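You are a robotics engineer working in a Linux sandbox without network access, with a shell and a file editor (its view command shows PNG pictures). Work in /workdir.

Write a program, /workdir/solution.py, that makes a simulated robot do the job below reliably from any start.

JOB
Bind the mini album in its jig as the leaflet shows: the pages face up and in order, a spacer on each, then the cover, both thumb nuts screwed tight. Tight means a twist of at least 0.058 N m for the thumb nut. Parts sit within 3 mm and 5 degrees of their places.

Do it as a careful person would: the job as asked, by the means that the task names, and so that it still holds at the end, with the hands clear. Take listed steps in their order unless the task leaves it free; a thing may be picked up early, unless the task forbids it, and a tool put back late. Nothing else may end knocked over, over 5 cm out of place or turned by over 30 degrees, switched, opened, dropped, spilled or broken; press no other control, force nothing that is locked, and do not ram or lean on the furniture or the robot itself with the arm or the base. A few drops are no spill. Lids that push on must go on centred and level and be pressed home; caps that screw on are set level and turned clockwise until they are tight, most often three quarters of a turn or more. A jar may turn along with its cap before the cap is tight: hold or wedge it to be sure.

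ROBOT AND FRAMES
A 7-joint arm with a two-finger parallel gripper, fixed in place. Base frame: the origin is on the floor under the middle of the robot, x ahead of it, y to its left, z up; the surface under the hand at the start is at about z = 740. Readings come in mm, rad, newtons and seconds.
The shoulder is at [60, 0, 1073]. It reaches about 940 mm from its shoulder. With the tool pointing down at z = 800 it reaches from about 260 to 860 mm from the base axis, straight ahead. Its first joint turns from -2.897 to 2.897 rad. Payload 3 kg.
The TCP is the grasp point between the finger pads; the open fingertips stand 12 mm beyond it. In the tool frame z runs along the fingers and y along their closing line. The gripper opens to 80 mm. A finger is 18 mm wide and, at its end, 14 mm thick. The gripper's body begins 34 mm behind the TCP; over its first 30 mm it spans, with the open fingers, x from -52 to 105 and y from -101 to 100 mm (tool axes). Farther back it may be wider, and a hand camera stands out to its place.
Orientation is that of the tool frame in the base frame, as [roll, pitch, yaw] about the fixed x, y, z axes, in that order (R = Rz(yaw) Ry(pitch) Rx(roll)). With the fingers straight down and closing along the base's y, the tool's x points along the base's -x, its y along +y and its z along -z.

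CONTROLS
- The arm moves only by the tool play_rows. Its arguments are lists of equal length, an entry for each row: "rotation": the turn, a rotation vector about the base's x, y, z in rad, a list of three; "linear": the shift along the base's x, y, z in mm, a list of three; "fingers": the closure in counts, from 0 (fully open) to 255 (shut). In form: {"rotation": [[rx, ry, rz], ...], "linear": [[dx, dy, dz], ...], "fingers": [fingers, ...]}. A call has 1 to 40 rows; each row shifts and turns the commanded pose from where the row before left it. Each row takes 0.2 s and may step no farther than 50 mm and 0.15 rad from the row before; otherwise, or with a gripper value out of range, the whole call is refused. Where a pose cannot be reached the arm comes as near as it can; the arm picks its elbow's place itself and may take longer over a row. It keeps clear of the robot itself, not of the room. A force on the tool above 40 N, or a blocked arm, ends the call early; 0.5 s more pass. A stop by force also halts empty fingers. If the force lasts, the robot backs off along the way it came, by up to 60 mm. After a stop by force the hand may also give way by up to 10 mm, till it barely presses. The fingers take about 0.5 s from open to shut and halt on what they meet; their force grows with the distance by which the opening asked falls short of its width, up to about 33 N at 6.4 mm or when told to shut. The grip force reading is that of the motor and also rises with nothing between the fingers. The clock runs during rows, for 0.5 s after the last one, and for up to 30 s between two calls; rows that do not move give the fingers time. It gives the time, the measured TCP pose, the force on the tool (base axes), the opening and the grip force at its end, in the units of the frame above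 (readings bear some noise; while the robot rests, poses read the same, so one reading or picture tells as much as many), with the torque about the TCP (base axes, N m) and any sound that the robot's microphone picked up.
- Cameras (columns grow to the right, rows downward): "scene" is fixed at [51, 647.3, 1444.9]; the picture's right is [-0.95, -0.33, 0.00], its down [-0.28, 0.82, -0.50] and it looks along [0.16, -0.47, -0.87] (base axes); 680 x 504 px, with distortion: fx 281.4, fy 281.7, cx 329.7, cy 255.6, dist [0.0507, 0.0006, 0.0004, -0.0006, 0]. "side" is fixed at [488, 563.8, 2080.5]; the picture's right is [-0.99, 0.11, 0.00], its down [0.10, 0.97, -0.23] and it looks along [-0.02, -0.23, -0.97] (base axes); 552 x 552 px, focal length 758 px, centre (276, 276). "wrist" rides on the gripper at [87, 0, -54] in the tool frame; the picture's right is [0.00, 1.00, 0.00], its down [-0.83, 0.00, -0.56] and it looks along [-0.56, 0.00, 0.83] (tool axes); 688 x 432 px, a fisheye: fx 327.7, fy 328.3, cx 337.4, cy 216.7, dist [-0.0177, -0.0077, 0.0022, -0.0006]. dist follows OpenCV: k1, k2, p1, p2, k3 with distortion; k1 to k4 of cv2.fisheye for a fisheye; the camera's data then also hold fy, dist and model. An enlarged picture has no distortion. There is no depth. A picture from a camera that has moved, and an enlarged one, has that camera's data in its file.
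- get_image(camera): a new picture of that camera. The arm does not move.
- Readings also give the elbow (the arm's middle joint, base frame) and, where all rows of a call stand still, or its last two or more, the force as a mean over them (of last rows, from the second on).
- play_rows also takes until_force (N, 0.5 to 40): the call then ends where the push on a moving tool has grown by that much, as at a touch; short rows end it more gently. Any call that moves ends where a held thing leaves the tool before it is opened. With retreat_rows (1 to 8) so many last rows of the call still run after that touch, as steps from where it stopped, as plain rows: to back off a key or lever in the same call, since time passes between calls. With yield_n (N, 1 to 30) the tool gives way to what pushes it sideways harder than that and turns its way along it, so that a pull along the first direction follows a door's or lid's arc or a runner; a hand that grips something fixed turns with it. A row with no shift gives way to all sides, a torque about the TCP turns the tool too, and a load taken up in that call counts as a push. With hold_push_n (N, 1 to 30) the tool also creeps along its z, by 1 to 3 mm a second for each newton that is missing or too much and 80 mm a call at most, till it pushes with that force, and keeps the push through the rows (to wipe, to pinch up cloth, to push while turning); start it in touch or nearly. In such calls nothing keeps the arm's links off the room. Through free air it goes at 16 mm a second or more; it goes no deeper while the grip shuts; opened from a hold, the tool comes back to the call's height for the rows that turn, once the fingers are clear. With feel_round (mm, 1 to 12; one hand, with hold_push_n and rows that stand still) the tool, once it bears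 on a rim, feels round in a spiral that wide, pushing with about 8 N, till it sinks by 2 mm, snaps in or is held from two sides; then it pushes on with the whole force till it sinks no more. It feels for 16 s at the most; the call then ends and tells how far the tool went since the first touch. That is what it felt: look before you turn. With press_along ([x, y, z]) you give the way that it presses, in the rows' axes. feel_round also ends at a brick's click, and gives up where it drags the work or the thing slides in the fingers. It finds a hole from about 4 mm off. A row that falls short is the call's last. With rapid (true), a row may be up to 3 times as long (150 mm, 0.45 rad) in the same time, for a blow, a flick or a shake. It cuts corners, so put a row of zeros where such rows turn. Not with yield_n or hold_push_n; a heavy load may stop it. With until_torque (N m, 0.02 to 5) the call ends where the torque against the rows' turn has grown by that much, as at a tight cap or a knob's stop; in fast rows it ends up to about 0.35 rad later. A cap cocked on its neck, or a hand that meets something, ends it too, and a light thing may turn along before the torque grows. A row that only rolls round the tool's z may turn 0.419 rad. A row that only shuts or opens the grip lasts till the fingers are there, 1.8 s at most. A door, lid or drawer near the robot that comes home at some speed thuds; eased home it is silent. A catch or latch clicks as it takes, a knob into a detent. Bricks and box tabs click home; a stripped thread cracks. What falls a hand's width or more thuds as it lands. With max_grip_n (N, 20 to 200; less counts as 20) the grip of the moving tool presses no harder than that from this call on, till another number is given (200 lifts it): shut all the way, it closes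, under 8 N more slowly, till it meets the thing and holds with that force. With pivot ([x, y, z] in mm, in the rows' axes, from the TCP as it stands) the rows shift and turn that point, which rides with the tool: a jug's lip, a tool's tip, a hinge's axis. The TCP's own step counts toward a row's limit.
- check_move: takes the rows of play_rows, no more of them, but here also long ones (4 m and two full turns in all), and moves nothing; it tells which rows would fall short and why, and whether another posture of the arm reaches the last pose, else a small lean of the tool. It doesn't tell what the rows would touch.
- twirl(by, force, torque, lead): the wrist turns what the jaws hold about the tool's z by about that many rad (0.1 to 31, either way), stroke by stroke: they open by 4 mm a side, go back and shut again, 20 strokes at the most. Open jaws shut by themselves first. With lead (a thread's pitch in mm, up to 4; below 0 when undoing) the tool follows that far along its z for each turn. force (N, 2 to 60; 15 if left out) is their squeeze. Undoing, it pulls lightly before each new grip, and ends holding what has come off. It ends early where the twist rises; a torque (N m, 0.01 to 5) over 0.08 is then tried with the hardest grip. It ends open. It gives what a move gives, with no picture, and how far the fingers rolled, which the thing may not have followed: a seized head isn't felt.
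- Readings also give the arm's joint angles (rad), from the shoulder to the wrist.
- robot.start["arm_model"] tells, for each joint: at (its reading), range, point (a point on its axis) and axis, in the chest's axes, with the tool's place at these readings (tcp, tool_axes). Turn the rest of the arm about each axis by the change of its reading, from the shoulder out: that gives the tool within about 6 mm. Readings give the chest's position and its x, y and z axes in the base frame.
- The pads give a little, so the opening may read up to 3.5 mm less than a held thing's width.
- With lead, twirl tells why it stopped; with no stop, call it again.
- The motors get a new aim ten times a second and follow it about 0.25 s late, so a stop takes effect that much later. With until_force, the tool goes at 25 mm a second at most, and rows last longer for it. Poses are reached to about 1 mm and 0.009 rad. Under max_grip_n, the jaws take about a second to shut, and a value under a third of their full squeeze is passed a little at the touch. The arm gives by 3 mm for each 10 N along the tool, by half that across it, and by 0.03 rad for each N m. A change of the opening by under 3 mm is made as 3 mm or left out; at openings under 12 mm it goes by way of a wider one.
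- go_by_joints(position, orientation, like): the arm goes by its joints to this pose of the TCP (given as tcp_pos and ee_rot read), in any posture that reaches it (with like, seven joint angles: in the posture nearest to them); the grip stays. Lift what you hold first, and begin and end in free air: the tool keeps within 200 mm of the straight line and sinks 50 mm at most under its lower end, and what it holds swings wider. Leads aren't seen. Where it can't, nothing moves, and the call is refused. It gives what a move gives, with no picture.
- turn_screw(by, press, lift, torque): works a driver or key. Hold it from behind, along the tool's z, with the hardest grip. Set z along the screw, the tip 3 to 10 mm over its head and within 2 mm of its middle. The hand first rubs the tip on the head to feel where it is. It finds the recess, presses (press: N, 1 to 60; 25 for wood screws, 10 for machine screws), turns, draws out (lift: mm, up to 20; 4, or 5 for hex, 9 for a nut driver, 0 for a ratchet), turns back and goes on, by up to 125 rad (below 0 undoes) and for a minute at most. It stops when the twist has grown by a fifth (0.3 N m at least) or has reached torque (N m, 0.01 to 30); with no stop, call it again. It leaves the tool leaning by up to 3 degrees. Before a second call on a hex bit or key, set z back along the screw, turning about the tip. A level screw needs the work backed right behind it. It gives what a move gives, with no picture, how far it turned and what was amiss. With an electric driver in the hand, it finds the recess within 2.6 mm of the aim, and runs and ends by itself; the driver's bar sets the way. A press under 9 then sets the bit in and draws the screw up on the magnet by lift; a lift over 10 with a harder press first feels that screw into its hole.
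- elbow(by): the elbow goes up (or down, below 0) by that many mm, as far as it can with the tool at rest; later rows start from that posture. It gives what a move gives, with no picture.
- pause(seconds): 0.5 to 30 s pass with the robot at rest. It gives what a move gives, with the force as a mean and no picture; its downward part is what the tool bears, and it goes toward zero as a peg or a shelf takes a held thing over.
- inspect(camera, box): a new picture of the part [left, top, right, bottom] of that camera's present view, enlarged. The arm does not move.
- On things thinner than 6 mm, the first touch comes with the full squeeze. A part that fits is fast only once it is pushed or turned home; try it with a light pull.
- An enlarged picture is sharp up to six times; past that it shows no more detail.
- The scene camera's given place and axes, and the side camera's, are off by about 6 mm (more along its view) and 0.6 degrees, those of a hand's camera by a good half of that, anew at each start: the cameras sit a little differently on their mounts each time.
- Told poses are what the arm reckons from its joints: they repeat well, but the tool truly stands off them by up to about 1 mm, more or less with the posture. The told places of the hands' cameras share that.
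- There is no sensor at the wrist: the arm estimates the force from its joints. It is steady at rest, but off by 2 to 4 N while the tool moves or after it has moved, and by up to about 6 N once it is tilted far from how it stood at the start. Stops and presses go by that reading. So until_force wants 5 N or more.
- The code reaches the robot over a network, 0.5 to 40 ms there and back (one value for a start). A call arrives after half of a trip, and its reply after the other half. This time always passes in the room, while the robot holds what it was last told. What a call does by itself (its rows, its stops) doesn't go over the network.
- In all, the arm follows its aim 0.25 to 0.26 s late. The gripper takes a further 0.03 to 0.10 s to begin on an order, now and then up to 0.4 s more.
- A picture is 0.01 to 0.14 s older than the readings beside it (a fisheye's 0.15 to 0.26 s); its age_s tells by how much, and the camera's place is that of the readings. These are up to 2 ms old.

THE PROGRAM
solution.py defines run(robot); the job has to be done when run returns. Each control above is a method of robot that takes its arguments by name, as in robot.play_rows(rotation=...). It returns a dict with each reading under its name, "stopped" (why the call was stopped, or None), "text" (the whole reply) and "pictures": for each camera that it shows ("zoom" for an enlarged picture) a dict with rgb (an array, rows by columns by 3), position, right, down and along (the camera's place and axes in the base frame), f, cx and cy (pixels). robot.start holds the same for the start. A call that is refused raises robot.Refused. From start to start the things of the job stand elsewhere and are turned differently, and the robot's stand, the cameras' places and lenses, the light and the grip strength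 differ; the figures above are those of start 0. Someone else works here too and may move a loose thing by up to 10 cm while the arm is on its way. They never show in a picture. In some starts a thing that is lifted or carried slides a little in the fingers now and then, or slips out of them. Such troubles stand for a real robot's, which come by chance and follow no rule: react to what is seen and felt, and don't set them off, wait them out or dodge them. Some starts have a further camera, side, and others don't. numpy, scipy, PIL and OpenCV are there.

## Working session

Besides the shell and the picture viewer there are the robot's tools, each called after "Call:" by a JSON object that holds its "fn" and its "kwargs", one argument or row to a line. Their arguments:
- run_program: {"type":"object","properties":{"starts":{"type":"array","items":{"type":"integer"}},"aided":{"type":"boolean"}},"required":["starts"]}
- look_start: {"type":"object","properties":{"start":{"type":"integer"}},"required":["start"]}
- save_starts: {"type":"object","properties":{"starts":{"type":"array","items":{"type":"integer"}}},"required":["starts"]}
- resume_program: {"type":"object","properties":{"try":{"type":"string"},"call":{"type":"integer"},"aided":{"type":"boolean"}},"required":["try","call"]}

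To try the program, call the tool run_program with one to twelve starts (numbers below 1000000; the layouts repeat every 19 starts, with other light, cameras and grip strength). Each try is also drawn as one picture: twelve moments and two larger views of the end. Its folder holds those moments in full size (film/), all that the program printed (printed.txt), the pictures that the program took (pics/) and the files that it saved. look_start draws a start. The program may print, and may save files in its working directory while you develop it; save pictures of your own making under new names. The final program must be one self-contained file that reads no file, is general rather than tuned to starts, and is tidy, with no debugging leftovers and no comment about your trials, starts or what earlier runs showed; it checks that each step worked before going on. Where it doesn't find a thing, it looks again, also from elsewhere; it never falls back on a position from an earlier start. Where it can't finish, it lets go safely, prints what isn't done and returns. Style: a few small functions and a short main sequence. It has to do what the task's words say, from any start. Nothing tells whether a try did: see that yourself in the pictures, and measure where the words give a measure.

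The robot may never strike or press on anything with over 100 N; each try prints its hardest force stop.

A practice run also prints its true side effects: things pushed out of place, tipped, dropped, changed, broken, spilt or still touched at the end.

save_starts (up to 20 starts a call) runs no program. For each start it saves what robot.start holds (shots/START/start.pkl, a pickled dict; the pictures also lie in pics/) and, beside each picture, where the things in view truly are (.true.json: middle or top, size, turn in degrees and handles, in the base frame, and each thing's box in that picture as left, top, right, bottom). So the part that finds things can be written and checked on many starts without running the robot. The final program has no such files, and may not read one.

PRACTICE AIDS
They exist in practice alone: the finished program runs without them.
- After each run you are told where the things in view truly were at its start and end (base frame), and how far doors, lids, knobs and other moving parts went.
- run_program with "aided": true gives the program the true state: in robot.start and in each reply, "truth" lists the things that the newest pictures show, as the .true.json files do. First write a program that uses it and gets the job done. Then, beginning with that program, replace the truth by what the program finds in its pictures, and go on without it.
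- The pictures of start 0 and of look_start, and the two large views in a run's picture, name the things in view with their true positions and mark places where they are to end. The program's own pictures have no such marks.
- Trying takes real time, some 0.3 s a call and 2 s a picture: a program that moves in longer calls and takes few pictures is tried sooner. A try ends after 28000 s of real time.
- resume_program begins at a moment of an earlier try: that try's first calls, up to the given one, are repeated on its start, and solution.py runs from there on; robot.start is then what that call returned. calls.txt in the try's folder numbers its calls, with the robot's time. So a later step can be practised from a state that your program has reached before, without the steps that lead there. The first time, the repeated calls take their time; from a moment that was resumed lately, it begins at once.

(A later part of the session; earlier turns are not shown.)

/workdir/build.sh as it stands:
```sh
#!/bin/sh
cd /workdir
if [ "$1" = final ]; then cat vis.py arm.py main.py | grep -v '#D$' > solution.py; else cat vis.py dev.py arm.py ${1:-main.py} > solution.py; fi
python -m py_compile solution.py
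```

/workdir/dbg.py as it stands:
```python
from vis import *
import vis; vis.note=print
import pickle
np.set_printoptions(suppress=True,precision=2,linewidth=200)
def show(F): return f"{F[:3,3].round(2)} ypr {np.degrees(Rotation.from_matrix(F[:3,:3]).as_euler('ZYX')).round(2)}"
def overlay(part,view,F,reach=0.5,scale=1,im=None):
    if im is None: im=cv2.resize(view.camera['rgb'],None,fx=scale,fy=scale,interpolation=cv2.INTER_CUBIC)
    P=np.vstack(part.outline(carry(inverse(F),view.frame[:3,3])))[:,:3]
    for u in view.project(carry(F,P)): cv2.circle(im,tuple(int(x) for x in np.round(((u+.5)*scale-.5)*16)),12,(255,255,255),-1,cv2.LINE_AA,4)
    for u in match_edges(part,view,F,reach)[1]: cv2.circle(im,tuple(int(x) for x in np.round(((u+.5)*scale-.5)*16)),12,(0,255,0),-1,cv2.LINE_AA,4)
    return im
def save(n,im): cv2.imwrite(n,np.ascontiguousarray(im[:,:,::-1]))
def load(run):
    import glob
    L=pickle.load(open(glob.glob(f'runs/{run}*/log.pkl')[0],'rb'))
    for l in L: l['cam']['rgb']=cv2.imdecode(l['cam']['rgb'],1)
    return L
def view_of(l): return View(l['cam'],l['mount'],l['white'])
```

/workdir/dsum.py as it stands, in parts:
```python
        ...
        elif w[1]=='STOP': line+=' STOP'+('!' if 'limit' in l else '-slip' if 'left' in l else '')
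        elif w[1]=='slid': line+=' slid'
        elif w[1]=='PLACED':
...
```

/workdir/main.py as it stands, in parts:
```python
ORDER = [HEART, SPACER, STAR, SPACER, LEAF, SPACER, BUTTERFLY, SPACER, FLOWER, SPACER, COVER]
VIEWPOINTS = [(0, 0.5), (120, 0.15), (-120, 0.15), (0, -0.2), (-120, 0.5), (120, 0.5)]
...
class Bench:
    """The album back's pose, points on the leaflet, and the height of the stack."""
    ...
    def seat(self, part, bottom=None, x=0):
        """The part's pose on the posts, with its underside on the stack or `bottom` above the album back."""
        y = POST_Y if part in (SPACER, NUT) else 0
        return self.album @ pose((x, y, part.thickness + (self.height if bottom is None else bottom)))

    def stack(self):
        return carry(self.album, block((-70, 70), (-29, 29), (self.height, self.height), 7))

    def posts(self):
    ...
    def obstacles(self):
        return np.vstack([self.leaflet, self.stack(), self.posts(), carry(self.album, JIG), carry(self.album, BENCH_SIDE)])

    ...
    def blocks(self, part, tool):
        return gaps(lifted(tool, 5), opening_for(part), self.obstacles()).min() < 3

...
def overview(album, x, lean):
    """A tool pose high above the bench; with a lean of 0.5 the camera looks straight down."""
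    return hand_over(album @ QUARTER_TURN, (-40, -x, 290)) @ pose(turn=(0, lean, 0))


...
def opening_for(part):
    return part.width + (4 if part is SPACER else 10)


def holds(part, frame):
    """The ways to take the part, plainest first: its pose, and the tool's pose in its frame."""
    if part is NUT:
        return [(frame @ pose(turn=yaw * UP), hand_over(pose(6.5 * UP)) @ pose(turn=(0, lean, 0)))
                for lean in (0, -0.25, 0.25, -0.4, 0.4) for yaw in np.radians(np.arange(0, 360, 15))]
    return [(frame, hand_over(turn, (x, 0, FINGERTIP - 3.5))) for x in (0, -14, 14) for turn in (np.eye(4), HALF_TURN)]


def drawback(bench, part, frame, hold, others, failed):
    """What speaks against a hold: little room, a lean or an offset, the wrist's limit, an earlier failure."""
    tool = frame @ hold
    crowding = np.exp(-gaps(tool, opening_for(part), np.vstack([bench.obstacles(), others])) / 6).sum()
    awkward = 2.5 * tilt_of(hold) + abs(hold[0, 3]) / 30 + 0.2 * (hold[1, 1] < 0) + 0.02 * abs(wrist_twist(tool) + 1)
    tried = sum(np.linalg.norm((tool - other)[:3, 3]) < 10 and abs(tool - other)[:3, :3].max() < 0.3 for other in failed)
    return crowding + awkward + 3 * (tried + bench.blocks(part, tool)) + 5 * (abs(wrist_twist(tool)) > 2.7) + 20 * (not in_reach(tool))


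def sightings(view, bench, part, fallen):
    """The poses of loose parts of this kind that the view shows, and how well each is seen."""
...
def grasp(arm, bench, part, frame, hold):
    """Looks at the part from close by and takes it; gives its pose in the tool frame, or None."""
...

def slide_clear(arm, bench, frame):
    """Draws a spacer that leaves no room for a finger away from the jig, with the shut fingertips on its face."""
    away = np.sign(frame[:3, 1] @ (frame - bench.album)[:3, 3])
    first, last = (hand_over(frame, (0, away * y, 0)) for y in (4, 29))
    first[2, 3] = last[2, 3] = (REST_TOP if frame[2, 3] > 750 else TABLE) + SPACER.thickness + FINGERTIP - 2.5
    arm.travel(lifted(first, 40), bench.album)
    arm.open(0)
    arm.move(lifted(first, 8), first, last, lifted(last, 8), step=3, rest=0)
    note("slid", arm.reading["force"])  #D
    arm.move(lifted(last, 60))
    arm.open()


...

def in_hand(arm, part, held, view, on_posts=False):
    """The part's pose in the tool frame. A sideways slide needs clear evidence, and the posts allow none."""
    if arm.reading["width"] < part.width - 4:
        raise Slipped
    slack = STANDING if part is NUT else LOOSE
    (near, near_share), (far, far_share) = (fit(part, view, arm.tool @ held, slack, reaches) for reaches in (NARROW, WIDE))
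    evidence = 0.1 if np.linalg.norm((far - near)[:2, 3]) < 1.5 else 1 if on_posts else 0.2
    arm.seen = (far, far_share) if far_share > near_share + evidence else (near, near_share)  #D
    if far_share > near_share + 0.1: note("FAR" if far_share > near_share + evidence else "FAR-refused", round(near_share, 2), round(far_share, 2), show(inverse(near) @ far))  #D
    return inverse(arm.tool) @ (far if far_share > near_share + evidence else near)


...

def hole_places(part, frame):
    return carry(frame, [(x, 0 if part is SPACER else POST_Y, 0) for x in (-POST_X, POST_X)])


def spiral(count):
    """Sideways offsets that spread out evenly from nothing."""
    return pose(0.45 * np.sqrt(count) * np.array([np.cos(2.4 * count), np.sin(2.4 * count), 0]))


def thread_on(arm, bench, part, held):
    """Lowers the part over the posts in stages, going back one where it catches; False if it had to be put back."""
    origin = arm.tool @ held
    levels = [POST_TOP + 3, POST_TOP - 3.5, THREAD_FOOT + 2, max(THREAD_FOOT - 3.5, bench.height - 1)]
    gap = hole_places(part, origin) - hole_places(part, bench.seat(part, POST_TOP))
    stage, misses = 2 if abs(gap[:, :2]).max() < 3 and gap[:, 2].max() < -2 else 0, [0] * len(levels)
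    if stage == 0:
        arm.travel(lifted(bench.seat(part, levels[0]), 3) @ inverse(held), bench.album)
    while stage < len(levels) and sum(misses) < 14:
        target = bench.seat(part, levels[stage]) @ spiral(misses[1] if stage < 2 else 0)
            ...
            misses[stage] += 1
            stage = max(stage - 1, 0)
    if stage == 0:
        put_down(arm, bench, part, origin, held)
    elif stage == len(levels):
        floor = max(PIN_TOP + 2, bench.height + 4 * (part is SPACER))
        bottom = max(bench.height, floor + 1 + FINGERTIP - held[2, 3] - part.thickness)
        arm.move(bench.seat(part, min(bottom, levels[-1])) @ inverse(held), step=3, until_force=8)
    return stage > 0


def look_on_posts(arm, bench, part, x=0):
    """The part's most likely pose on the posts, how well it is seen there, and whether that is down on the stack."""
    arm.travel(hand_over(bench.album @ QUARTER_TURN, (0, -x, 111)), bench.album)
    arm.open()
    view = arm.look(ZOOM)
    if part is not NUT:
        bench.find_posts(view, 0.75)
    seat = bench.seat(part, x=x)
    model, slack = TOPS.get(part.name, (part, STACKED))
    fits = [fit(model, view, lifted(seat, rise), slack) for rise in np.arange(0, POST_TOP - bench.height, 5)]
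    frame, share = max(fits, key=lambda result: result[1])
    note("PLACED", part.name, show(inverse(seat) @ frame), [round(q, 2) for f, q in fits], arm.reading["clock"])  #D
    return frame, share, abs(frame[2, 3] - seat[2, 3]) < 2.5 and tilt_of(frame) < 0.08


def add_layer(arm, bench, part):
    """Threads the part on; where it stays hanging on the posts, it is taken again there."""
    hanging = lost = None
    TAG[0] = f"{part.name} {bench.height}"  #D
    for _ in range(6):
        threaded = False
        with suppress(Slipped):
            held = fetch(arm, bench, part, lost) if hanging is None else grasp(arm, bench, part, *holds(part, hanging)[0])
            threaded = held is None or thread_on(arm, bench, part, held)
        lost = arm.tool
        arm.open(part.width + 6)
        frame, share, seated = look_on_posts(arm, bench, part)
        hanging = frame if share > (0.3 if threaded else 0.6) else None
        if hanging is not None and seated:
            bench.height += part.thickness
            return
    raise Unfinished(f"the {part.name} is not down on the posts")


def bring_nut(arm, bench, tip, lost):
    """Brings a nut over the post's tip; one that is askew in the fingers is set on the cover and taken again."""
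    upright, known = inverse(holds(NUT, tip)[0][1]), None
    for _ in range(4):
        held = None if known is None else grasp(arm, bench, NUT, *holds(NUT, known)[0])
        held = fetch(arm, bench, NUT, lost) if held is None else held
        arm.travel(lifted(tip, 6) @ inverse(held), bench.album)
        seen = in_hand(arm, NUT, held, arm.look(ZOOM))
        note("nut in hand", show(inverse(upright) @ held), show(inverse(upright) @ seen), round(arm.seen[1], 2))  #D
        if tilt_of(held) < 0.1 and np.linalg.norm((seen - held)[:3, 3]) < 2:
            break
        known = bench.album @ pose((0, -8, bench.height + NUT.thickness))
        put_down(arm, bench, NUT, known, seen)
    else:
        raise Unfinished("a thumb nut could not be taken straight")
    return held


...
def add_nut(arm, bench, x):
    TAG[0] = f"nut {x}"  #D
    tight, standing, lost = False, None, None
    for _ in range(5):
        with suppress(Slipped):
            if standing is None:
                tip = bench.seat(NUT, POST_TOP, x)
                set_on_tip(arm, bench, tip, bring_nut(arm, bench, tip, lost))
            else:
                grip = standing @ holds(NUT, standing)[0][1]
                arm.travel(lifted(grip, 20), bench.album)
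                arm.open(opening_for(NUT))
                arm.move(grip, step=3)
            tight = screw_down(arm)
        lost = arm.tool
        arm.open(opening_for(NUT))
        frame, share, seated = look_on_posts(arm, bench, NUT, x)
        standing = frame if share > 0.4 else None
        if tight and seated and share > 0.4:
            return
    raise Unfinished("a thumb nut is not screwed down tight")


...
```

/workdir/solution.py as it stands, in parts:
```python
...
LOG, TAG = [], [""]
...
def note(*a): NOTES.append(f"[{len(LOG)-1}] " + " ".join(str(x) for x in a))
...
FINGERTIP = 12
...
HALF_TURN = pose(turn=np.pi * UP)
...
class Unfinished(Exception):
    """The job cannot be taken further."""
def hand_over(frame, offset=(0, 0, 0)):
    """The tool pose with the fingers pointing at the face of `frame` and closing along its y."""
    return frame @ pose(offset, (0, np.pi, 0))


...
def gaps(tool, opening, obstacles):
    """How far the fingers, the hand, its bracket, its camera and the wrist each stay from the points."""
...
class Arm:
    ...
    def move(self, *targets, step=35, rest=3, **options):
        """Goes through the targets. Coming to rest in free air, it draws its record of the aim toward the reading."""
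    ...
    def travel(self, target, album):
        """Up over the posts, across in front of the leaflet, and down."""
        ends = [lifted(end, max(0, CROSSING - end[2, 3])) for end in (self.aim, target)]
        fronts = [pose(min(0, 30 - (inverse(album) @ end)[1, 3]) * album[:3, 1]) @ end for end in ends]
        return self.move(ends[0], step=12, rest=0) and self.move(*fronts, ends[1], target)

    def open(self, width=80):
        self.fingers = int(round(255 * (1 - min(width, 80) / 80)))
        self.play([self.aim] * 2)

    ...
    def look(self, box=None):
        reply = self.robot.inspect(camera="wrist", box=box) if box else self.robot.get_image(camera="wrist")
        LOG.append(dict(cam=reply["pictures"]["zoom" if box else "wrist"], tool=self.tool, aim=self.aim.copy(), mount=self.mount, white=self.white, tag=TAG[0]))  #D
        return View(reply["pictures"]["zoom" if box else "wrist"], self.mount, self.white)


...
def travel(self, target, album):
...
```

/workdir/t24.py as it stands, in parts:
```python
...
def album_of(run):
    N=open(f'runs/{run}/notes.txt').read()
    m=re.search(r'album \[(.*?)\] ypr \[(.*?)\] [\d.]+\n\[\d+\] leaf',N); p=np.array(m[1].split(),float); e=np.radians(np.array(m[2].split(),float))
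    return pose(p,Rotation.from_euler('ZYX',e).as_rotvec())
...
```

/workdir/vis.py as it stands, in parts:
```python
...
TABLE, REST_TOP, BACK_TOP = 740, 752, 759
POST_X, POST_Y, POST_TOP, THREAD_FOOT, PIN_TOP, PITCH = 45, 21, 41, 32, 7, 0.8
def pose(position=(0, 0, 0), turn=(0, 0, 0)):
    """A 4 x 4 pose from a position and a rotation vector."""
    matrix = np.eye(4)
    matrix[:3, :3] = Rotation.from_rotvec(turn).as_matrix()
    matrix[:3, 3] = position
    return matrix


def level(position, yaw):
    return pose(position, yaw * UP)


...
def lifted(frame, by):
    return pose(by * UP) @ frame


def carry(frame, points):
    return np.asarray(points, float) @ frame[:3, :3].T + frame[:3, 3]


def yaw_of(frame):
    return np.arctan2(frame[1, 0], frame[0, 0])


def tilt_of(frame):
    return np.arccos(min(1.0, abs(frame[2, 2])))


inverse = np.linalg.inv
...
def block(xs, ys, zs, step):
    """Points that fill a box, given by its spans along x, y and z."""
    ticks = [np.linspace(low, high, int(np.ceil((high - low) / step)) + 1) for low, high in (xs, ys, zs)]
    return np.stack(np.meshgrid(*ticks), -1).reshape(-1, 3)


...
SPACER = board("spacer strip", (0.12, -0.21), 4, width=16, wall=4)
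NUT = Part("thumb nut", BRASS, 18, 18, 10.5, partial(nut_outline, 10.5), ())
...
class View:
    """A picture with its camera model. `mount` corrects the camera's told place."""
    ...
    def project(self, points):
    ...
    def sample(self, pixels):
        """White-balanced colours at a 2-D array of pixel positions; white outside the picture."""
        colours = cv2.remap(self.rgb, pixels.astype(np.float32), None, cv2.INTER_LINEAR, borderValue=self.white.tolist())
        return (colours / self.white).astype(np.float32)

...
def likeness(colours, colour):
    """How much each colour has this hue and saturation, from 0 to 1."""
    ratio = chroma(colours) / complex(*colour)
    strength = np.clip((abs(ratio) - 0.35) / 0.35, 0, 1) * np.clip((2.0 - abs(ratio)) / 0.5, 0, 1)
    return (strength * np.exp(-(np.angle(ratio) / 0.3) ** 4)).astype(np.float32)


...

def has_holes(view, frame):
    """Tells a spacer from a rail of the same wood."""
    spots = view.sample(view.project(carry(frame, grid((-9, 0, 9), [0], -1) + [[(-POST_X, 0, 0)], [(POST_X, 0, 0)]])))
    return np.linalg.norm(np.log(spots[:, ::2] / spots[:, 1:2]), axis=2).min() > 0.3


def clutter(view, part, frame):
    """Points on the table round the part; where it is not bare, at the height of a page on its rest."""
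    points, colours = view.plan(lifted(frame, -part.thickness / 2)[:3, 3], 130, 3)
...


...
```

```bash
cd /workdir && grep -v "  seen" runs/022_start19/notes.txt | sed -n '/^\[8[0-9]\]\|^\[9[0-3]\]/p' | cut -c1-200 | head -24; echo; sed -n '/^\[5[6-9]\]/p' runs/022_start20/notes.txt | cut -c1-180 | grep -v False| head -14; echo;  grep "^\[49\]\|^\[48\]" runs/022_start31/notes.txt | cut -c1-200; grep "^\[3[1-3]\]" runs/022_start36/notes.txt | cut -c1-200
```

```text
[80]   posts [-0.12 -0.15 -0.13] 1.0
[80] PLACED flower page [0.14 0.24 0.  ] ypr [ 0.03  0.08 -0.36] [0.95, 0.95, 0.95, 0.95] 510.9
[90] hold 2.54 [ -5.69 -51.16 -12.26] ypr [0.29 0.51 0.05] lean 0.0 0.0 1.0 [-4.9  7.  17.6 21.1 70.8]
[90] STOP stopped in row 12: the force on the tool passed its limit at 48 N (the readings are from a [518.7, 295.4, 780.6] [-0.6, -2.7, 3.1] 0.0 566.0
[90] slid [-0.6, -2.7, 3.1]

[56]   posts [-0.01 -0.02 -0.02] 1.0
[56] PLACED spacer strip [ 0.    0.04 10.31] ypr [ 0.01 -0.04 -0.  ] [0.0, 0.02, 0.02, 0.02, 0.02, 0.01] 352.8
[57]   seen 0.84 0.95 True [-28.94 -65.55  -4.69] ypr [ 0.26  0.02 -0.  ]
[57]   seen 0.81 0.95 True [-2.99  7.2  18.95] ypr [-1.6   0.02 -0.01]
[57]   seen 0.81 0.91 True [ -26.86 -101.47   -2.93] ypr [ 0.44  0.02 -0.01]
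[57] hold -12.01 [-2.99  7.2  18.95] ypr [-1.6   0.02 -0.01] lean 0.0 0.0 1.0 [  1.4  19.4  30.4  33.5 102.4]
[58] close spacer strip 0.85 [597.65 301.57 778.43] ypr [-46.76  -0.3   -0.73] twist -2.12 1.353
[58] at grip [ 0.2 -0.1  1.5] [-3.8, -0.4, 3.2]
[58] STOP stopped in row 1: the force on the tool passed its limit at 54 N (the readings are from af [598.6, 301.9, 790.6] [-2.1, -0.6, 0.3] 10.6 369.9
[58] GRASP FAILED 10.6
[59]   seen 0.82 0.89 True [-29.77 -65.56  -4.96] ypr [-0.07  0.01 -0.  ]
[59]   seen 0.78 0.91 True [ -27.82 -101.4    -4.43] ypr [ 0.36  0.01 -0.01]
[59] hold -4.78 [ -27.82 -101.4    -4.43] ypr [ 0.36  0.01 -0.01] lean 0.0 0.0 1.0 [31.2 13.5 52.  47.1 79. ]

[48] close spacer strip 0.82 [383.43 213.9  756.89] ypr [-21.43   0.67   0.28] twist -1.75 1.056
[48] at grip [-0.1 -0.1 -0.4] [0.9, 0.4, 0.2]
[48] DROP spacer strip 8 0.75 [-0. 21. 76.] 0
[49]   posts [ 0.01 -0.11 -0.22] 1.0
[49] PLACED spacer strip [ 0.15 -0.2  -1.56] ypr [-0.05  0.14 -0.  ] [0.93, 0.89, 0.02, 0.0, 0.03, 0.02, 0.02] 302.7
[31]   posts [-0.2   0.05 -0.04] 0.39
[31] PLACED star page [-0.82  4.12 18.71] ypr [-0.11  0.13 40.59] [0.3, 0.29, 0.29, 0.28, 0.87, 0.87, 0.87] 188.0
[32] close star page 0.87 [561.71 402.94 785.47] ypr [-45.05   0.06  40.55] twist -2.25 -1.056
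[32] STOP stopped in row 20: the force on the tool changed by as much as was asked; the commanded po [554.1, 395.3, 799.1] [0.5, 0.4, 2.8] 67.7 199.1
[32] at grip [-3.7 -3.7  7.2] [0.5, 0.4, 2.8]
[32] GRASP FAILED 67.7
[33]   posts [-0.04 -0.21  0.04] 0.38
[33] PLACED star page [-0.68  3.89 18.73] ypr [-0.12  0.09 40.62] [0.1, 0.3, 0.3, 0.87, 0.87, 0.87, 0.87] 210.1
```

```bash
cd /workdir && cat > mont.py <<'E'
from dbg import *
import sys
ims=[];cache={}
for a in sys.argv[1:]:
    r,k=a.split(':'); cache.setdefault(r,None)
    if cache[r] is None: cache[r]=load(r)
    i=cache[r][int(k)]['cam']['rgb']
    if i.shape[0]==432: i=i[:400,144:544]
    i=cv2.resize(i,(480,480),interpolation=cv2.INTER_AREA if i.shape[0]>480 else cv2.INTER_CUBIC); cv2.putText(i,a,(4,16),0,.55,(255,255,0),1,cv2.LINE_AA); ims.append(i)
while len(ims)>4 and len(ims)%4: ims.append(ims[0]*0)
save('v/a.png',np.vstack([np.hstack(ims[i:i+4]) for i in range(0,len(ims),4)]))
E
python mont.py 022_start20:58 022_start22:-1 022_start26:-1 022_start31:49 022_start31:52 022_start31:54 022_start36:31 022_start36:32
```

```text
(no output)
```

View /workdir/v/a.png

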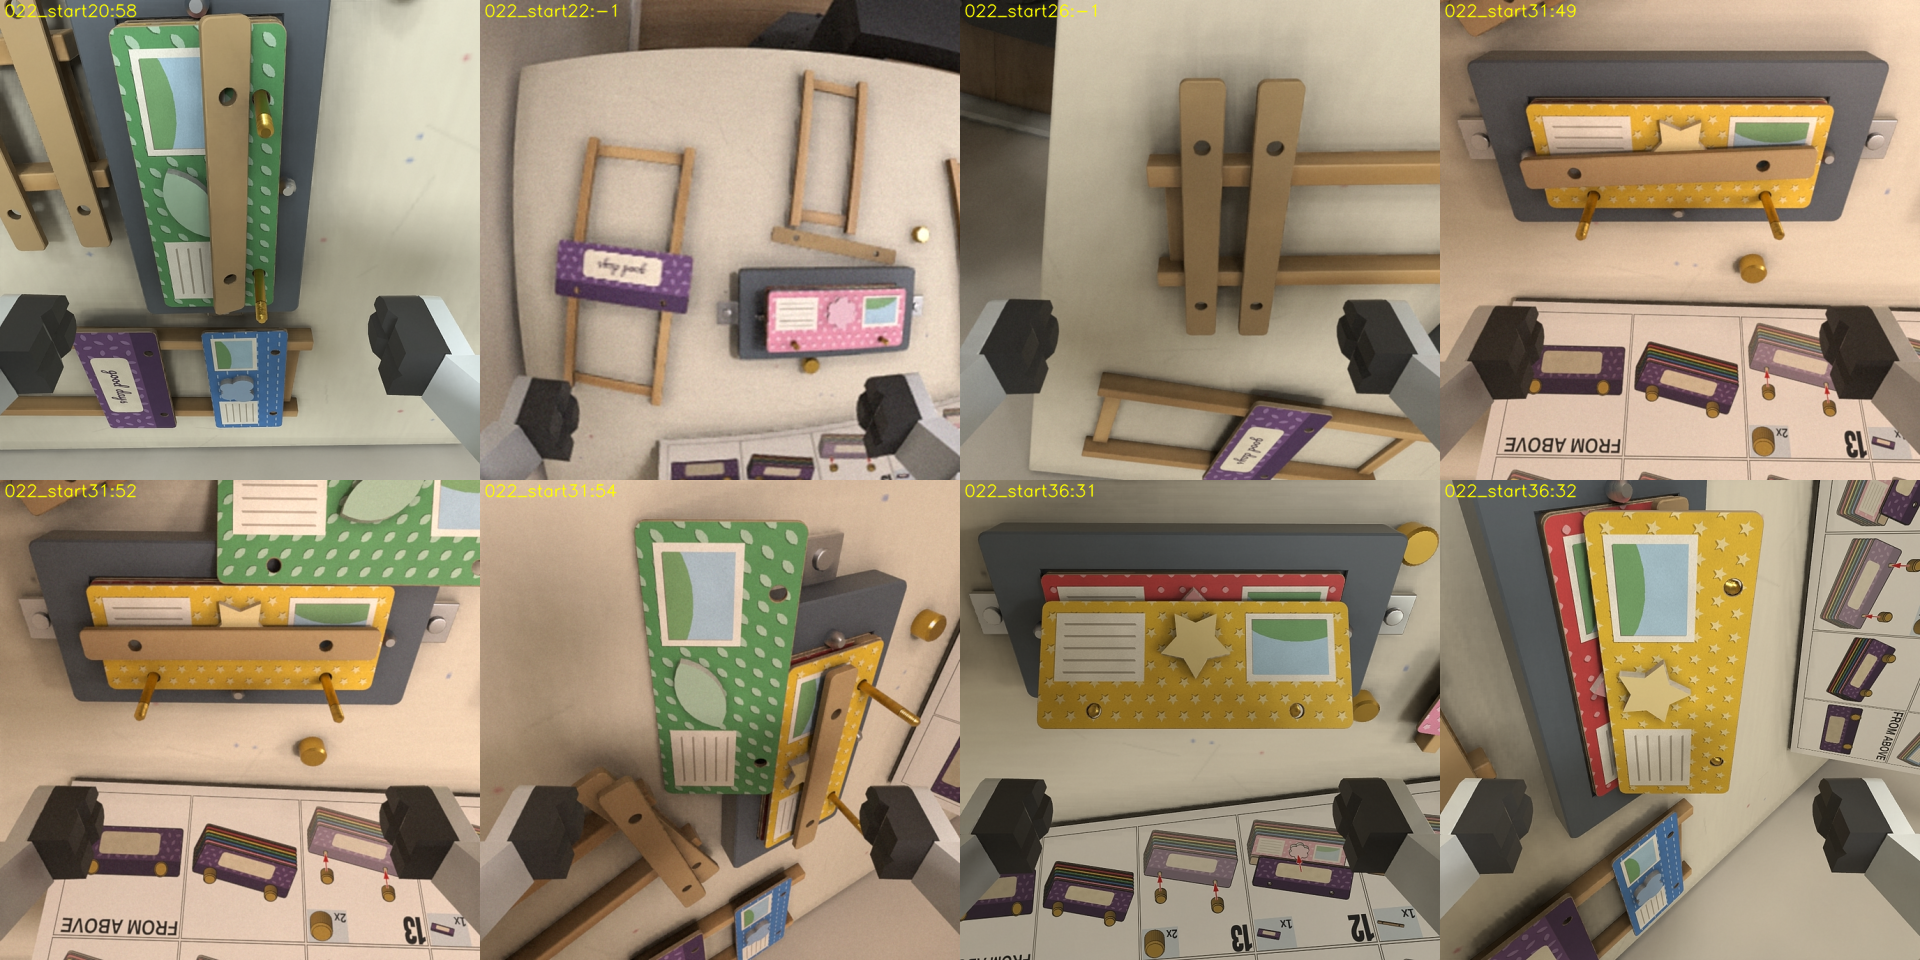

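```bash
cd /workdir && sed -n '/^\[7[6-9]\]\|^\[8[0-1]\]/p' runs/022_start26/notes.txt | grep -v False | cut -c1-160 | head -12; echo; tail -40 runs/022_start22/notes.txt | awk '$4>0.4' | cut -c1-120 | grep " -[567][0-9]\.[0-9]* *-[0-9]" | head -5; for s in 52 54 69; do echo == $s; grep -B4 "left the tool" runs/021_start$s/notes.txt | cut -c1-150 | grep -v seen; done; sed -n '125,142p' runs/021_start52/calls.txt | tr '\n' ';'; echo; grep -n "" runs/021_start54/calls.txt | sed -n '55,72p' | cut -d: -f2| tr '\n' ';'; echo;  grep -B8 -A1 "686.6" runs/021_start69/calls.txt | tr '\n' ';'
```

```text
[76]   seen 0.82 0.79 True [  -2.99 -182.62   -5.11] ypr [16.52  0.04  0.06]
[76]   seen 0.81 0.9 True [   7.11 -212.42   -3.52] ypr [16.11  0.04  0.07]
[76] hold -2.61 [   7.11 -212.42   -3.52] ypr [16.11  0.04  0.07] lean 0.0 0.0 1.0 [114.3  51.5 119.5 116.1 113.8]
[77] close spacer strip 0.8 [307.53 209.77 755.71] ypr [-28.89  -0.41   0.01] twist -2.01 1.1
[77] STOP stopped in row 22: the force on the tool changed by as much as was asked; the commanded po [307.1, 209.9, 768.1] [-3.0, -0.5, 5.6] 19.6 498.3
[77] at grip [-0.4  0.1  3.9] [-3.0, -0.5, 5.6]
[77] GRASP FAILED 19.6
[78]   seen 0.81 0.91 True [  -3.74 -182.46   -4.94] ypr [16.48  0.03  0.07]
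[78] hold -2.62 [  -3.74 -182.46   -4.94] ypr [16.48  0.03  0.07] lean 0.0 0.0 1.0 [ 90.2  40.1  86.8  90.6 103.6]
[79] close spacer strip 0.86 [321.7  237.51 755.98] ypr [-28.31  -0.09  -0.42] twist -2.04 1.433
[79] STOP stopped in row 22: the force on the tool changed by as much as was asked; the commanded po [321.5, 238.4, 768.1] [-0.8, -1.2, 3.0] 20.7 518.7
[79] at grip [-0.2  0.8  3.6] [-0.8, -1.2, 3.0]

[97]   seen 0.63 0.5 False [ -63.71 -154.52  -61.75] ypr [74.86  2.   -1.02]
[99]   seen 0.82 0.95 True [ -8.77 -68.99  -7.57] ypr [-9.19  4.46  0.03]
[99] hold 2.54 [ -8.77 -68.99  -7.57] ypr [-9.19  4.46  0.03] lean 0.0 -14.0 1.0 [-3.1 10.1 23.8 25.3 72.5]
[100]   seen 0.83 0.97 False [ -2.37 -70.3   -3.42] ypr [-6.69 17.5   1.15]
[100]   seen 0.79 0.5 False [-265.56  -67.19   -1.12] ypr [-78.78   0.03   0.08]
== 52
[40] hold -3.61 [-206.94 -127.28   -3.61] ypr [-1.71 -0.    0.04] lean 0.0 0.0 1.0 [ 98.7  85.7  68.6 108.  105.7]
[41] close leaf page 0.87 [322.64 314.6  753.34] ypr [-46.82  -0.01  -0.3 ] twist -2.49 1.897
[41] at grip [ 0.2 -0.4 -0.4] [-0.5, -0.2, 0.3]
[41] STOP stopped in row 9: the held thing left the tool; the commanded pose is now the measured one [559.8, 257.9, 815.8] [-1.0, -0.4, 1.2] 33.3 211.
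== 54
[17] close spacer strip 0.85 [470.25 157.17 756.17] ypr [-33.78   0.15  -0.22] twist -1.75 0.967
[17] at grip [ 0.   0.3 -0.1] [-1.3, -0.9, -0.8]
[18]   level 44 err [[0.25, 0.26, -0.76], [0.25, 0.23, -0.5]] q 0.92 off [[0.25, 0.26], [0.25, 0.23]] F 0.0 held [-0.7  0.1  8.6] 14.7
[19]   level 37.5 err [[-0.88, 0.42, -0.04], [-0.88, 0.36, 0.21]] q 0.88 off [[-0.88, 0.42], [-0.88, 0.36]] F 1.2 held [-0.1  0.4  8.6] 14.7
[19] STOP stopped in row 5: the held thing left the tool; the commanded pose is now the measured one [642.7, 344.4, 805.6] [-0.2, -0.5, 0.7] 0.0 96.4
== 69
[103] hold 4.86 [164.23 199.41  -7.81] ypr [179.74   0.06  -0.02] lean 0.25 0.0 0.9999999999999999 [16.6 14.3 -5.3  3.6 14.2]
[104] close thumb nut 1.0 [710.88 389.94 750.37] ypr [135.  -0.  -0.] twist 1.06 -2.011
[104] at grip [ 0.2 -0.3  0.1] [0.4, -1.7, 0.6]
[104] STOP stopped in row 16: the held thing left the tool; the commanded pose is now the measured on [548.1, 306.8, 835.7] [0.0, 0.1, 0.0] 0.0 686.6
125 209.4 s play_rows;126 211.7 s play_rows;127 212.8 s play_rows;128 213.8 s play_rows;129 217.3 s play_rows;130 218.4 s play_rows;131 218.5 s inspect;132 221.5 s play_rows;133 221.5 s get_image;134 225.1 s play_rows;135 225.2 s get_image;136 229.4 s play_rows;137 229.4 s get_image;138 233.1 s play_rows;139 233.1 s get_image;140 237.0 s play_rows;141 237.0 s get_image;142 241.3 s play_rows;
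55 95.0 s inspect;56 96.4 s play_rows;57 97.5 s play_rows;58 98.6 s play_rows;59 102.2 s play_rows;60 103.5 s play_rows;61 103.5 s inspect;62 107.6 s play_rows;63 107.6 s inspect;64 109.0 s play_rows;65 114.4 s play_rows;66 115.5 s play_rows;67 116.8 s play_rows;68 118.4 s play_rows;69 119.7 s play_rows;70 119.7 s inspect;71 121.6 s play_rows;72 121.7 s inspect;
320 667.1 s play_rows;321 667.1 s get_image;322 673.2 s play_rows;323 673.2 s inspect;324 674.6 s play_rows;325 680.0 s play_rows;326 681.1 s play_rows;327 683.0 s play_rows;328 686.6 s play_rows;329 687.7 s play_rows;
```

```bash
cd /workdir && python mont.py 021_start69:103 021_start69:106 022_start19:81 021_start54:20; grep "^\[10[4-7]\]" runs/021_start69/notes.txt | grep -v "seen 0.[0-3]" | cut -c1-170
```

```text
[104] close thumb nut 1.0 [710.88 389.94 750.37] ypr [135.  -0.  -0.] twist 1.06 -2.011
[104] at grip [ 0.2 -0.3  0.1] [0.4, -1.7, 0.6]
[104] STOP stopped in row 16: the held thing left the tool; the commanded pose is now the measured on [548.1, 306.8, 835.7] [0.0, 0.1, 0.0] 0.0 686.6
[105] PLACED thumb nut [-0.01 -0.   -1.99] ypr [-0. -0.  0.] [0.08, 0.08] 690.6
[106]   seen 0.95 1.0 False [-53.  40.  -8.]
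[106]   seen 0.85 0.79 True [143.   5.  -8.]
[106]   seen 0.64 0.42 False [-71. 242.  -8.]
[106] hold -2.65 [142.94   5.35  -7.92] ypr [179.74   0.06  -0.02] lean 0.0 0.0 1.0 [38.7 30.7 20.7 49.5 73.5]
[107] close thumb nut 0.83 [558.86 266.15 750.32] ypr [135.   0.   0.] twist 1.09 -2.03
[107] at grip [-0.1  0.   0.5] [-1.2, 0.5, 0.6]
```

View /workdir/v/a.png

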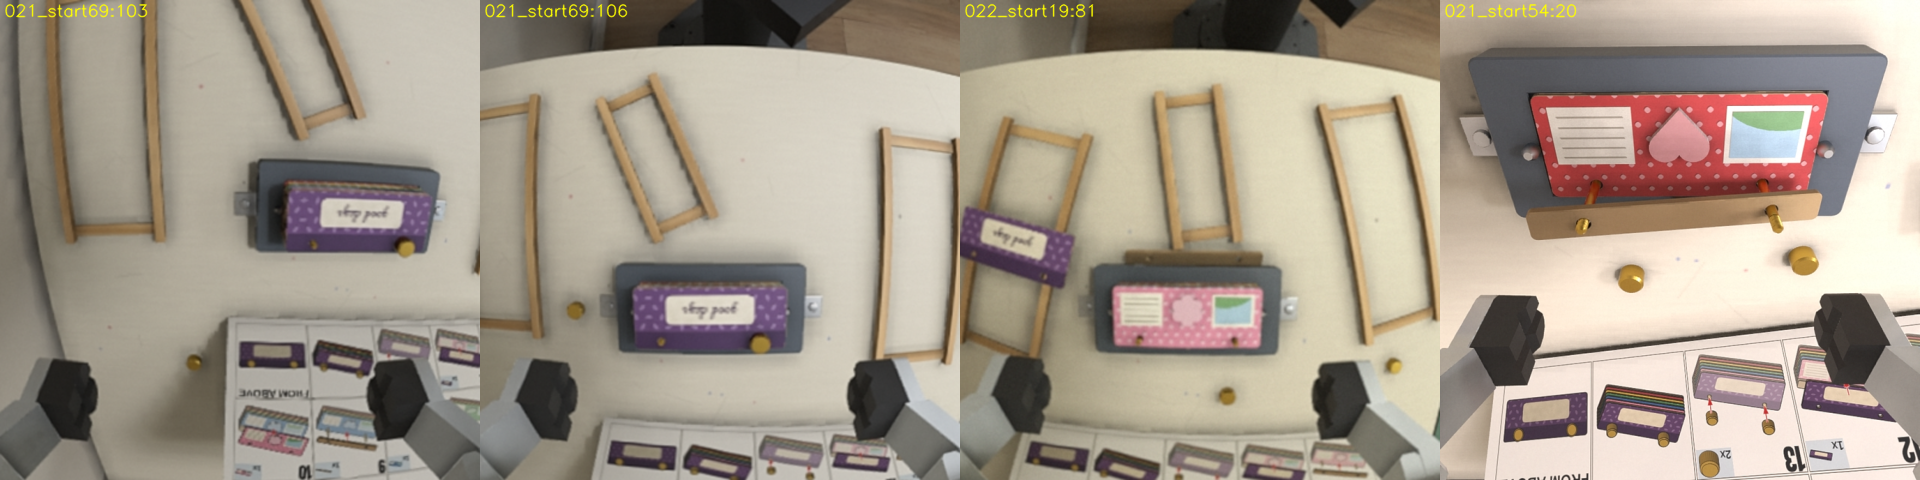

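```bash
cd /workdir && python - <<'E'
m=open('main.py').read()
def rep(a,b):
    global m
    assert m.count(a)==1,(a,m.count(a))
    m=m.replace(a,b)
rep('''        return carry(self.album, block((-70, 70), (-29, 29), (self.height, self.height), 7))
''','''        """The top of the stack, with room for a page's raised ornament."""
        top, ornament = block((-70, 70), (-29, 29), (0, 0), 7), block((-15, 15), (-24, 8), (4, 4), 6)
        return carry(lifted(self.album, self.height), np.vstack([top, ornament]))
''')
rep("for x in (0, -14, 14) for turn in (np.eye(4), HALF_TURN)]","for x in (0, -14, 14, -28, 28)\n            for turn in (np.eye(4), HALF_TURN)]")
rep("abs(hold[0, 3]) / 30 +","(hold[0, 3] / 22) ** 2 +")
a=m.index("def slide_clear("); b=m.index("def in_hand(")
m=m[:a]+'''def nudge(arm, bench, part, frame, side, overhang, by):
    """Presses the shut fingertips on one long edge of the part and draws them outward."""
    edge = level(carry(frame, (0, side * part.width / 2, 0)), yaw_of(frame))
    touch = hand_over(edge, (0, side * overhang, FINGERTIP))
    if arm.travel(lifted(touch, 50), bench.album):
        arm.open(0)
        arm.move(lifted(touch, 18), lifted(touch, -12), step=2.5, until_force=6)
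        note("touch", (arm.tool - touch)[:3, 3].round(1), arm.reading["force"])  #D
        arm.move(lifted(arm.aim, -2.5), step=1.5, rest=1)
        arm.move(pose(side * by * edge[:3, 1]) @ arm.aim, step=3, rest=1, until_force=20)
        note("slid", side, by, arm.reading["force"])  #D
        arm.move(lifted(arm.aim, 60), step=12)
        arm.open()


def way_out(part, frame, points):
    """The side, 1 or -1 along its y, to which a part is best drawn: downhill, or away from the nearest point."""
    x, y, z = carry(inverse(frame), points).T
    beside = y[(abs(x) < 12) & (z > -part.thickness)]
    return -np.sign(frame[2, 1] if abs(frame[2, 1]) > 0.1 else min(beside, key=abs, default=1))


def fetch(arm, bench, part, lost):
    """Takes a loose part of this kind, by choice one near where it was `lost`; gives its pose in the tool frame."""
    failed = []
    for count, viewpoint in enumerate(2 * VIEWPOINTS):
        arm.travel(overview(bench.album, *viewpoint), bench.album)
        view, options = arm.look(), []
        for place, share in sightings(view, bench, part, fallen=lost is not None or count > 1):
            others = clutter(view, part, place)
            merit = 4 * share + (0 if lost is None else max(0, 10 - np.linalg.norm((place - lost)[:2, 3]) / 15))
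            options += [(drawback(bench, part, *way, others, failed) - merit, *way) for way in holds(part, place)]
        cost, frame, hold = min(options, key=lambda option: option[0], default=(np.inf, None, None))
        if cost > 12:
            continue
        note("hold", round(cost, 2), show(inverse(bench.album) @ frame), "lean", round(tilt_of(hold), 2), hold[0, 3], hold[1, 1], gaps(frame @ hold, opening_for(part), bench.obstacles()).round(1))  #D
        tries = sum(np.linalg.norm((frame - tool)[:2, 3]) < 40 for tool in failed)
        by_jig = part is SPACER and frame[2, 3] < BACK_TOP + 2 and bench.blocks(part, frame @ hold)
        if by_jig or part is not NUT and tries % 3 == 2:
            side = way_out(part, frame, bench.obstacles() if by_jig else clutter(view, part, frame))
            nudge(arm, bench, part, frame, side, -4, 25)
        elif (held := grasp(arm, bench, part, frame, hold)) is not None:
            return held
        failed.append(frame @ hold)
    raise Unfinished(f"no {part.name} could be found and taken")


'''+m[b:]
a=m.index("def add_layer("); b=m.index("def bring_nut(")
m=m[:a]+'''def add_layer(arm, bench, part):
    """Threads the part on. Where it stays hanging on the posts, it is tipped level or taken again there."""
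    hanging = lost = None
    TAG[0] = f"{part.name} {bench.height}"  #D
    for _ in range(6):
        with suppress(Slipped):
            if hanging is None:
                thread_on(arm, bench, part, fetch(arm, bench, part, lost))
            elif hanging[2, 1] > 0.2:
                nudge(arm, bench, part, hanging, 1, 10, 0)
            elif (held := grasp(arm, bench, part, *holds(part, hanging)[0])) is not None:
                thread_on(arm, bench, part, held)
        lost = arm.tool
        arm.open(part.width + 6)
        hanging, seated = look_on_posts(arm, bench, part)
        if seated:
            bench.height += part.thickness
            return
    raise Unfinished(f"the {part.name} is not down on the posts")


'''+m[b:]
rep('''    """The part's most likely pose on the posts, how well it is seen there, and whether that is down on the stack."""''','''    """The part's pose on the posts, or None if it is not there, and whether it is down on the stack."""''')
rep('''    return frame, share, abs(frame[2, 3] - seat[2, 3]) < 2.5 and tilt_of(frame) < 0.08
''','''    if part is not NUT: note("  spine", round(spine_likeness(view, part, frame), 2))  #D
    if share < 0.45 or part is not NUT and spine_likeness(view, part, frame) < 0.3:
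        return None, False
    return frame, abs(frame[2, 3] - seat[2, 3]) < 2.5 and tilt_of(frame) < 0.08
''')
rep('''        frame, share, seated = look_on_posts(arm, bench, NUT, x)
        standing = frame if share > 0.4 else None
        if tight and seated and share > 0.4:
''','''        standing, seated = look_on_posts(arm, bench, NUT, x)
        if tight and seated:
''')
rep('''going back one where it catches; False if it had to be put back."""''','''going back one where it catches; puts it back if that fails."""''')
rep('''    return stage > 0
''','')
rep('''def hole_places(part, frame):
    return carry(frame, [(x, 0 if part is SPACER else POST_Y, 0) for x in (-POST_X, POST_X)])


''','')
open('main.py','w').write(m)
v=open('vis.py').read()
v=v.replace('''def has_holes(''','''def hole_places(part, frame):
    return carry(frame, [(x, 0 if part is SPACER else POST_Y, 0) for x in (-POST_X, POST_X)])


def spine_likeness(view, part, frame):
    """How much of the line between the holes has the part's colour."""
    line = np.linspace(*hole_places(part, frame), 60)[None, 8:-8]
    return likeness(view.sample(view.project(line)), part.colour).mean()


def has_holes(''')
open('vis.py','w').write(v)
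E
./build.sh; cat > t31.py <<'E'
import glob,re
from solution import *
from dbg import load
from t24 import album_of
P={p.name:p for p in ORDER}
for run in sorted(d[5:] for d in glob.glob('runs/02[012]_start*')):
    L=load(run); A=album_of(run); out={}
    for l in open(f'runs/{run}/notes.txt'):
        if 'PLACED' in l and 'nut' not in l:
            k=int(l[1:l.index(']')]); name,h=L[k]['tag'].rsplit(' ',1); part=P[name]
            g=re.findall(r'\[([^\[\]]*)\]',l); p=np.array(g[1].split(),float); e=np.radians(np.array(g[2].split(),float)); q=max(eval(g[3]+','))
            F=Bench(A,None,float(h)).seat(part)@pose(p,Rotation.from_euler('ZYX',e).as_rotvec())
            if q>0.4: out.setdefault(name[:4],[]).append(spine_likeness(View(L[k]['cam'],L[k]['mount'],L[k]['white']),part,F))
    print(run,{n:f'{min(v):.2f}' if n!='spac' else ' '.join(f'{x:.1f}' for x in v) for n,v in out.items()})
E
python t31.py | tr -d "'"
```

```text
020_start41 {hear: 1.00, spac: 1.0 1.0 1.0 1.0 1.0, star: 1.00, leaf: 1.00, butt: 1.00, flow: 0.99, albu: 1.00}
020_start42 {hear: 1.00, spac: 1.0 1.0 1.0 1.0 1.0, star: 1.00, leaf: 1.00, butt: 1.00, flow: 0.96, albu: 1.00}
020_start45 {hear: 1.00, spac: 1.0 1.0 1.0 1.0 1.0, star: 1.00, leaf: 1.00, butt: 1.00, flow: 1.00, albu: 1.00}
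020_start47 {hear: 1.00, spac: 1.0 1.0 1.0 1.0 1.0, star: 1.00, leaf: 1.00, butt: 1.00, flow: 0.97, albu: 1.00}
020_start48 {hear: 1.00, spac: 1.0 1.0 1.0 1.0 1.0, star: 1.00, leaf: 0.95, butt: 1.00, flow: 0.96, albu: 1.00}
020_start49 {hear: 1.00, spac: 1.0 1.0 1.0 1.0 1.0, star: 1.00, leaf: 1.00, butt: 1.00, flow: 0.97, albu: 1.00}
020_start50 {hear: 1.00, spac: 1.0 1.0 1.0 1.0 1.0, star: 1.00, leaf: 1.00, butt: 1.00, flow: 0.99, albu: 1.00}
021_start52 {hear: 1.00, spac: 1.0 1.0, star: 1.00}
021_start53 {hear: 1.00, spac: 1.0 1.0 1.0 1.0 1.0, star: 1.00, leaf: 1.00, butt: 1.00, flow: 0.98, albu: 1.00}
021_start54 {hear: 1.00, spac: 1.0 1.0 1.0 1.0 1.0 1.0, star: 1.00, leaf: 1.00, butt: 1.00, flow: 0.99, albu: 1.00}
021_start55 {hear: 1.00, spac: 1.0 1.0 1.0 1.0, star: 1.00, leaf: 0.94, butt: 1.00, flow: 0.95}
021_start56 {hear: 1.00, spac: 1.0 1.0 1.0 1.0 1.0, star: 1.00, leaf: 0.97, butt: 1.00, flow: 0.89, albu: 1.00}
021_start57 {hear: 1.00, spac: 1.0 1.0 1.0 1.0 1.0, star: 1.00, leaf: 0.98, butt: 1.00, flow: 0.99, albu: 1.00}
021_start58 {hear: 1.00, spac: 1.0 1.0 1.0 1.0 1.0, star: 1.00, leaf: 1.00, butt: 1.00, flow: 0.98, albu: 1.00}
021_start59 {hear: 1.00, spac: 1.0 1.0 1.0 1.0 1.0, star: 1.00, leaf: 0.99, butt: 1.00, flow: 0.98, albu: 1.00}
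021_start60 {hear: 1.00, spac: 1.0 1.0 1.0 1.0 1.0, star: 1.00, leaf: 1.00, butt: 1.00, flow: 0.99, albu: 1.00}
021_start62 {hear: 1.00, spac: 1.0 1.0 1.0 1.0 1.0, star: 1.00, leaf: 1.00, butt: 1.00, flow: 0.98, albu: 1.00}
021_start65 {hear: 1.00, spac: 1.0 1.0 1.0 1.0 1.0, star: 1.00, leaf: 0.96, butt: 1.00, flow: 0.92, albu: 1.00}
021_start69 {hear: 1.00, spac: 1.0 1.0 1.0 1.0 1.0, star: 1.00, leaf: 1.00, butt: 1.00, flow: 0.99, albu: 1.00}
022_start19 {hear: 1.00, spac: 1.0 1.0 1.0 1.0, star: 1.00, leaf: 0.89, butt: 1.00, flow: 0.89}
022_start20 {hear: 1.00, spac: 1.0 1.0 1.0, star: 1.00, leaf: 1.00, butt: 1.00}
022_start22 {hear: 1.00, spac: 1.0 1.0 1.0 1.0, star: 1.00, leaf: 1.00, butt: 1.00, flow: 0.97}
022_start26 {hear: 1.00, spac: 1.0 0.0 1.0 1.0, star: 1.00, leaf: 1.00, butt: 1.00}
022_start31 {hear: 1.00, spac: 1.0 0.1, star: 1.00}
022_start36 {hear: 1.00, spac: 1.0, star: 1.00}
```

```bash
cd /workdir && sed -i 's/spine_likeness(view, part, frame) < 0.3/spine_likeness(view, part, frame) < 0.5/' main.py && sed -i "s/elif w\[1\]=='slid': line+=' slid'/elif w[1]=='slid': line+=' slid'+w[2]+','+w[3]/" dsum.py && cat main.py drop.py > main_drop.py && ./build.sh main_drop.py
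```

```text
(no output)
```

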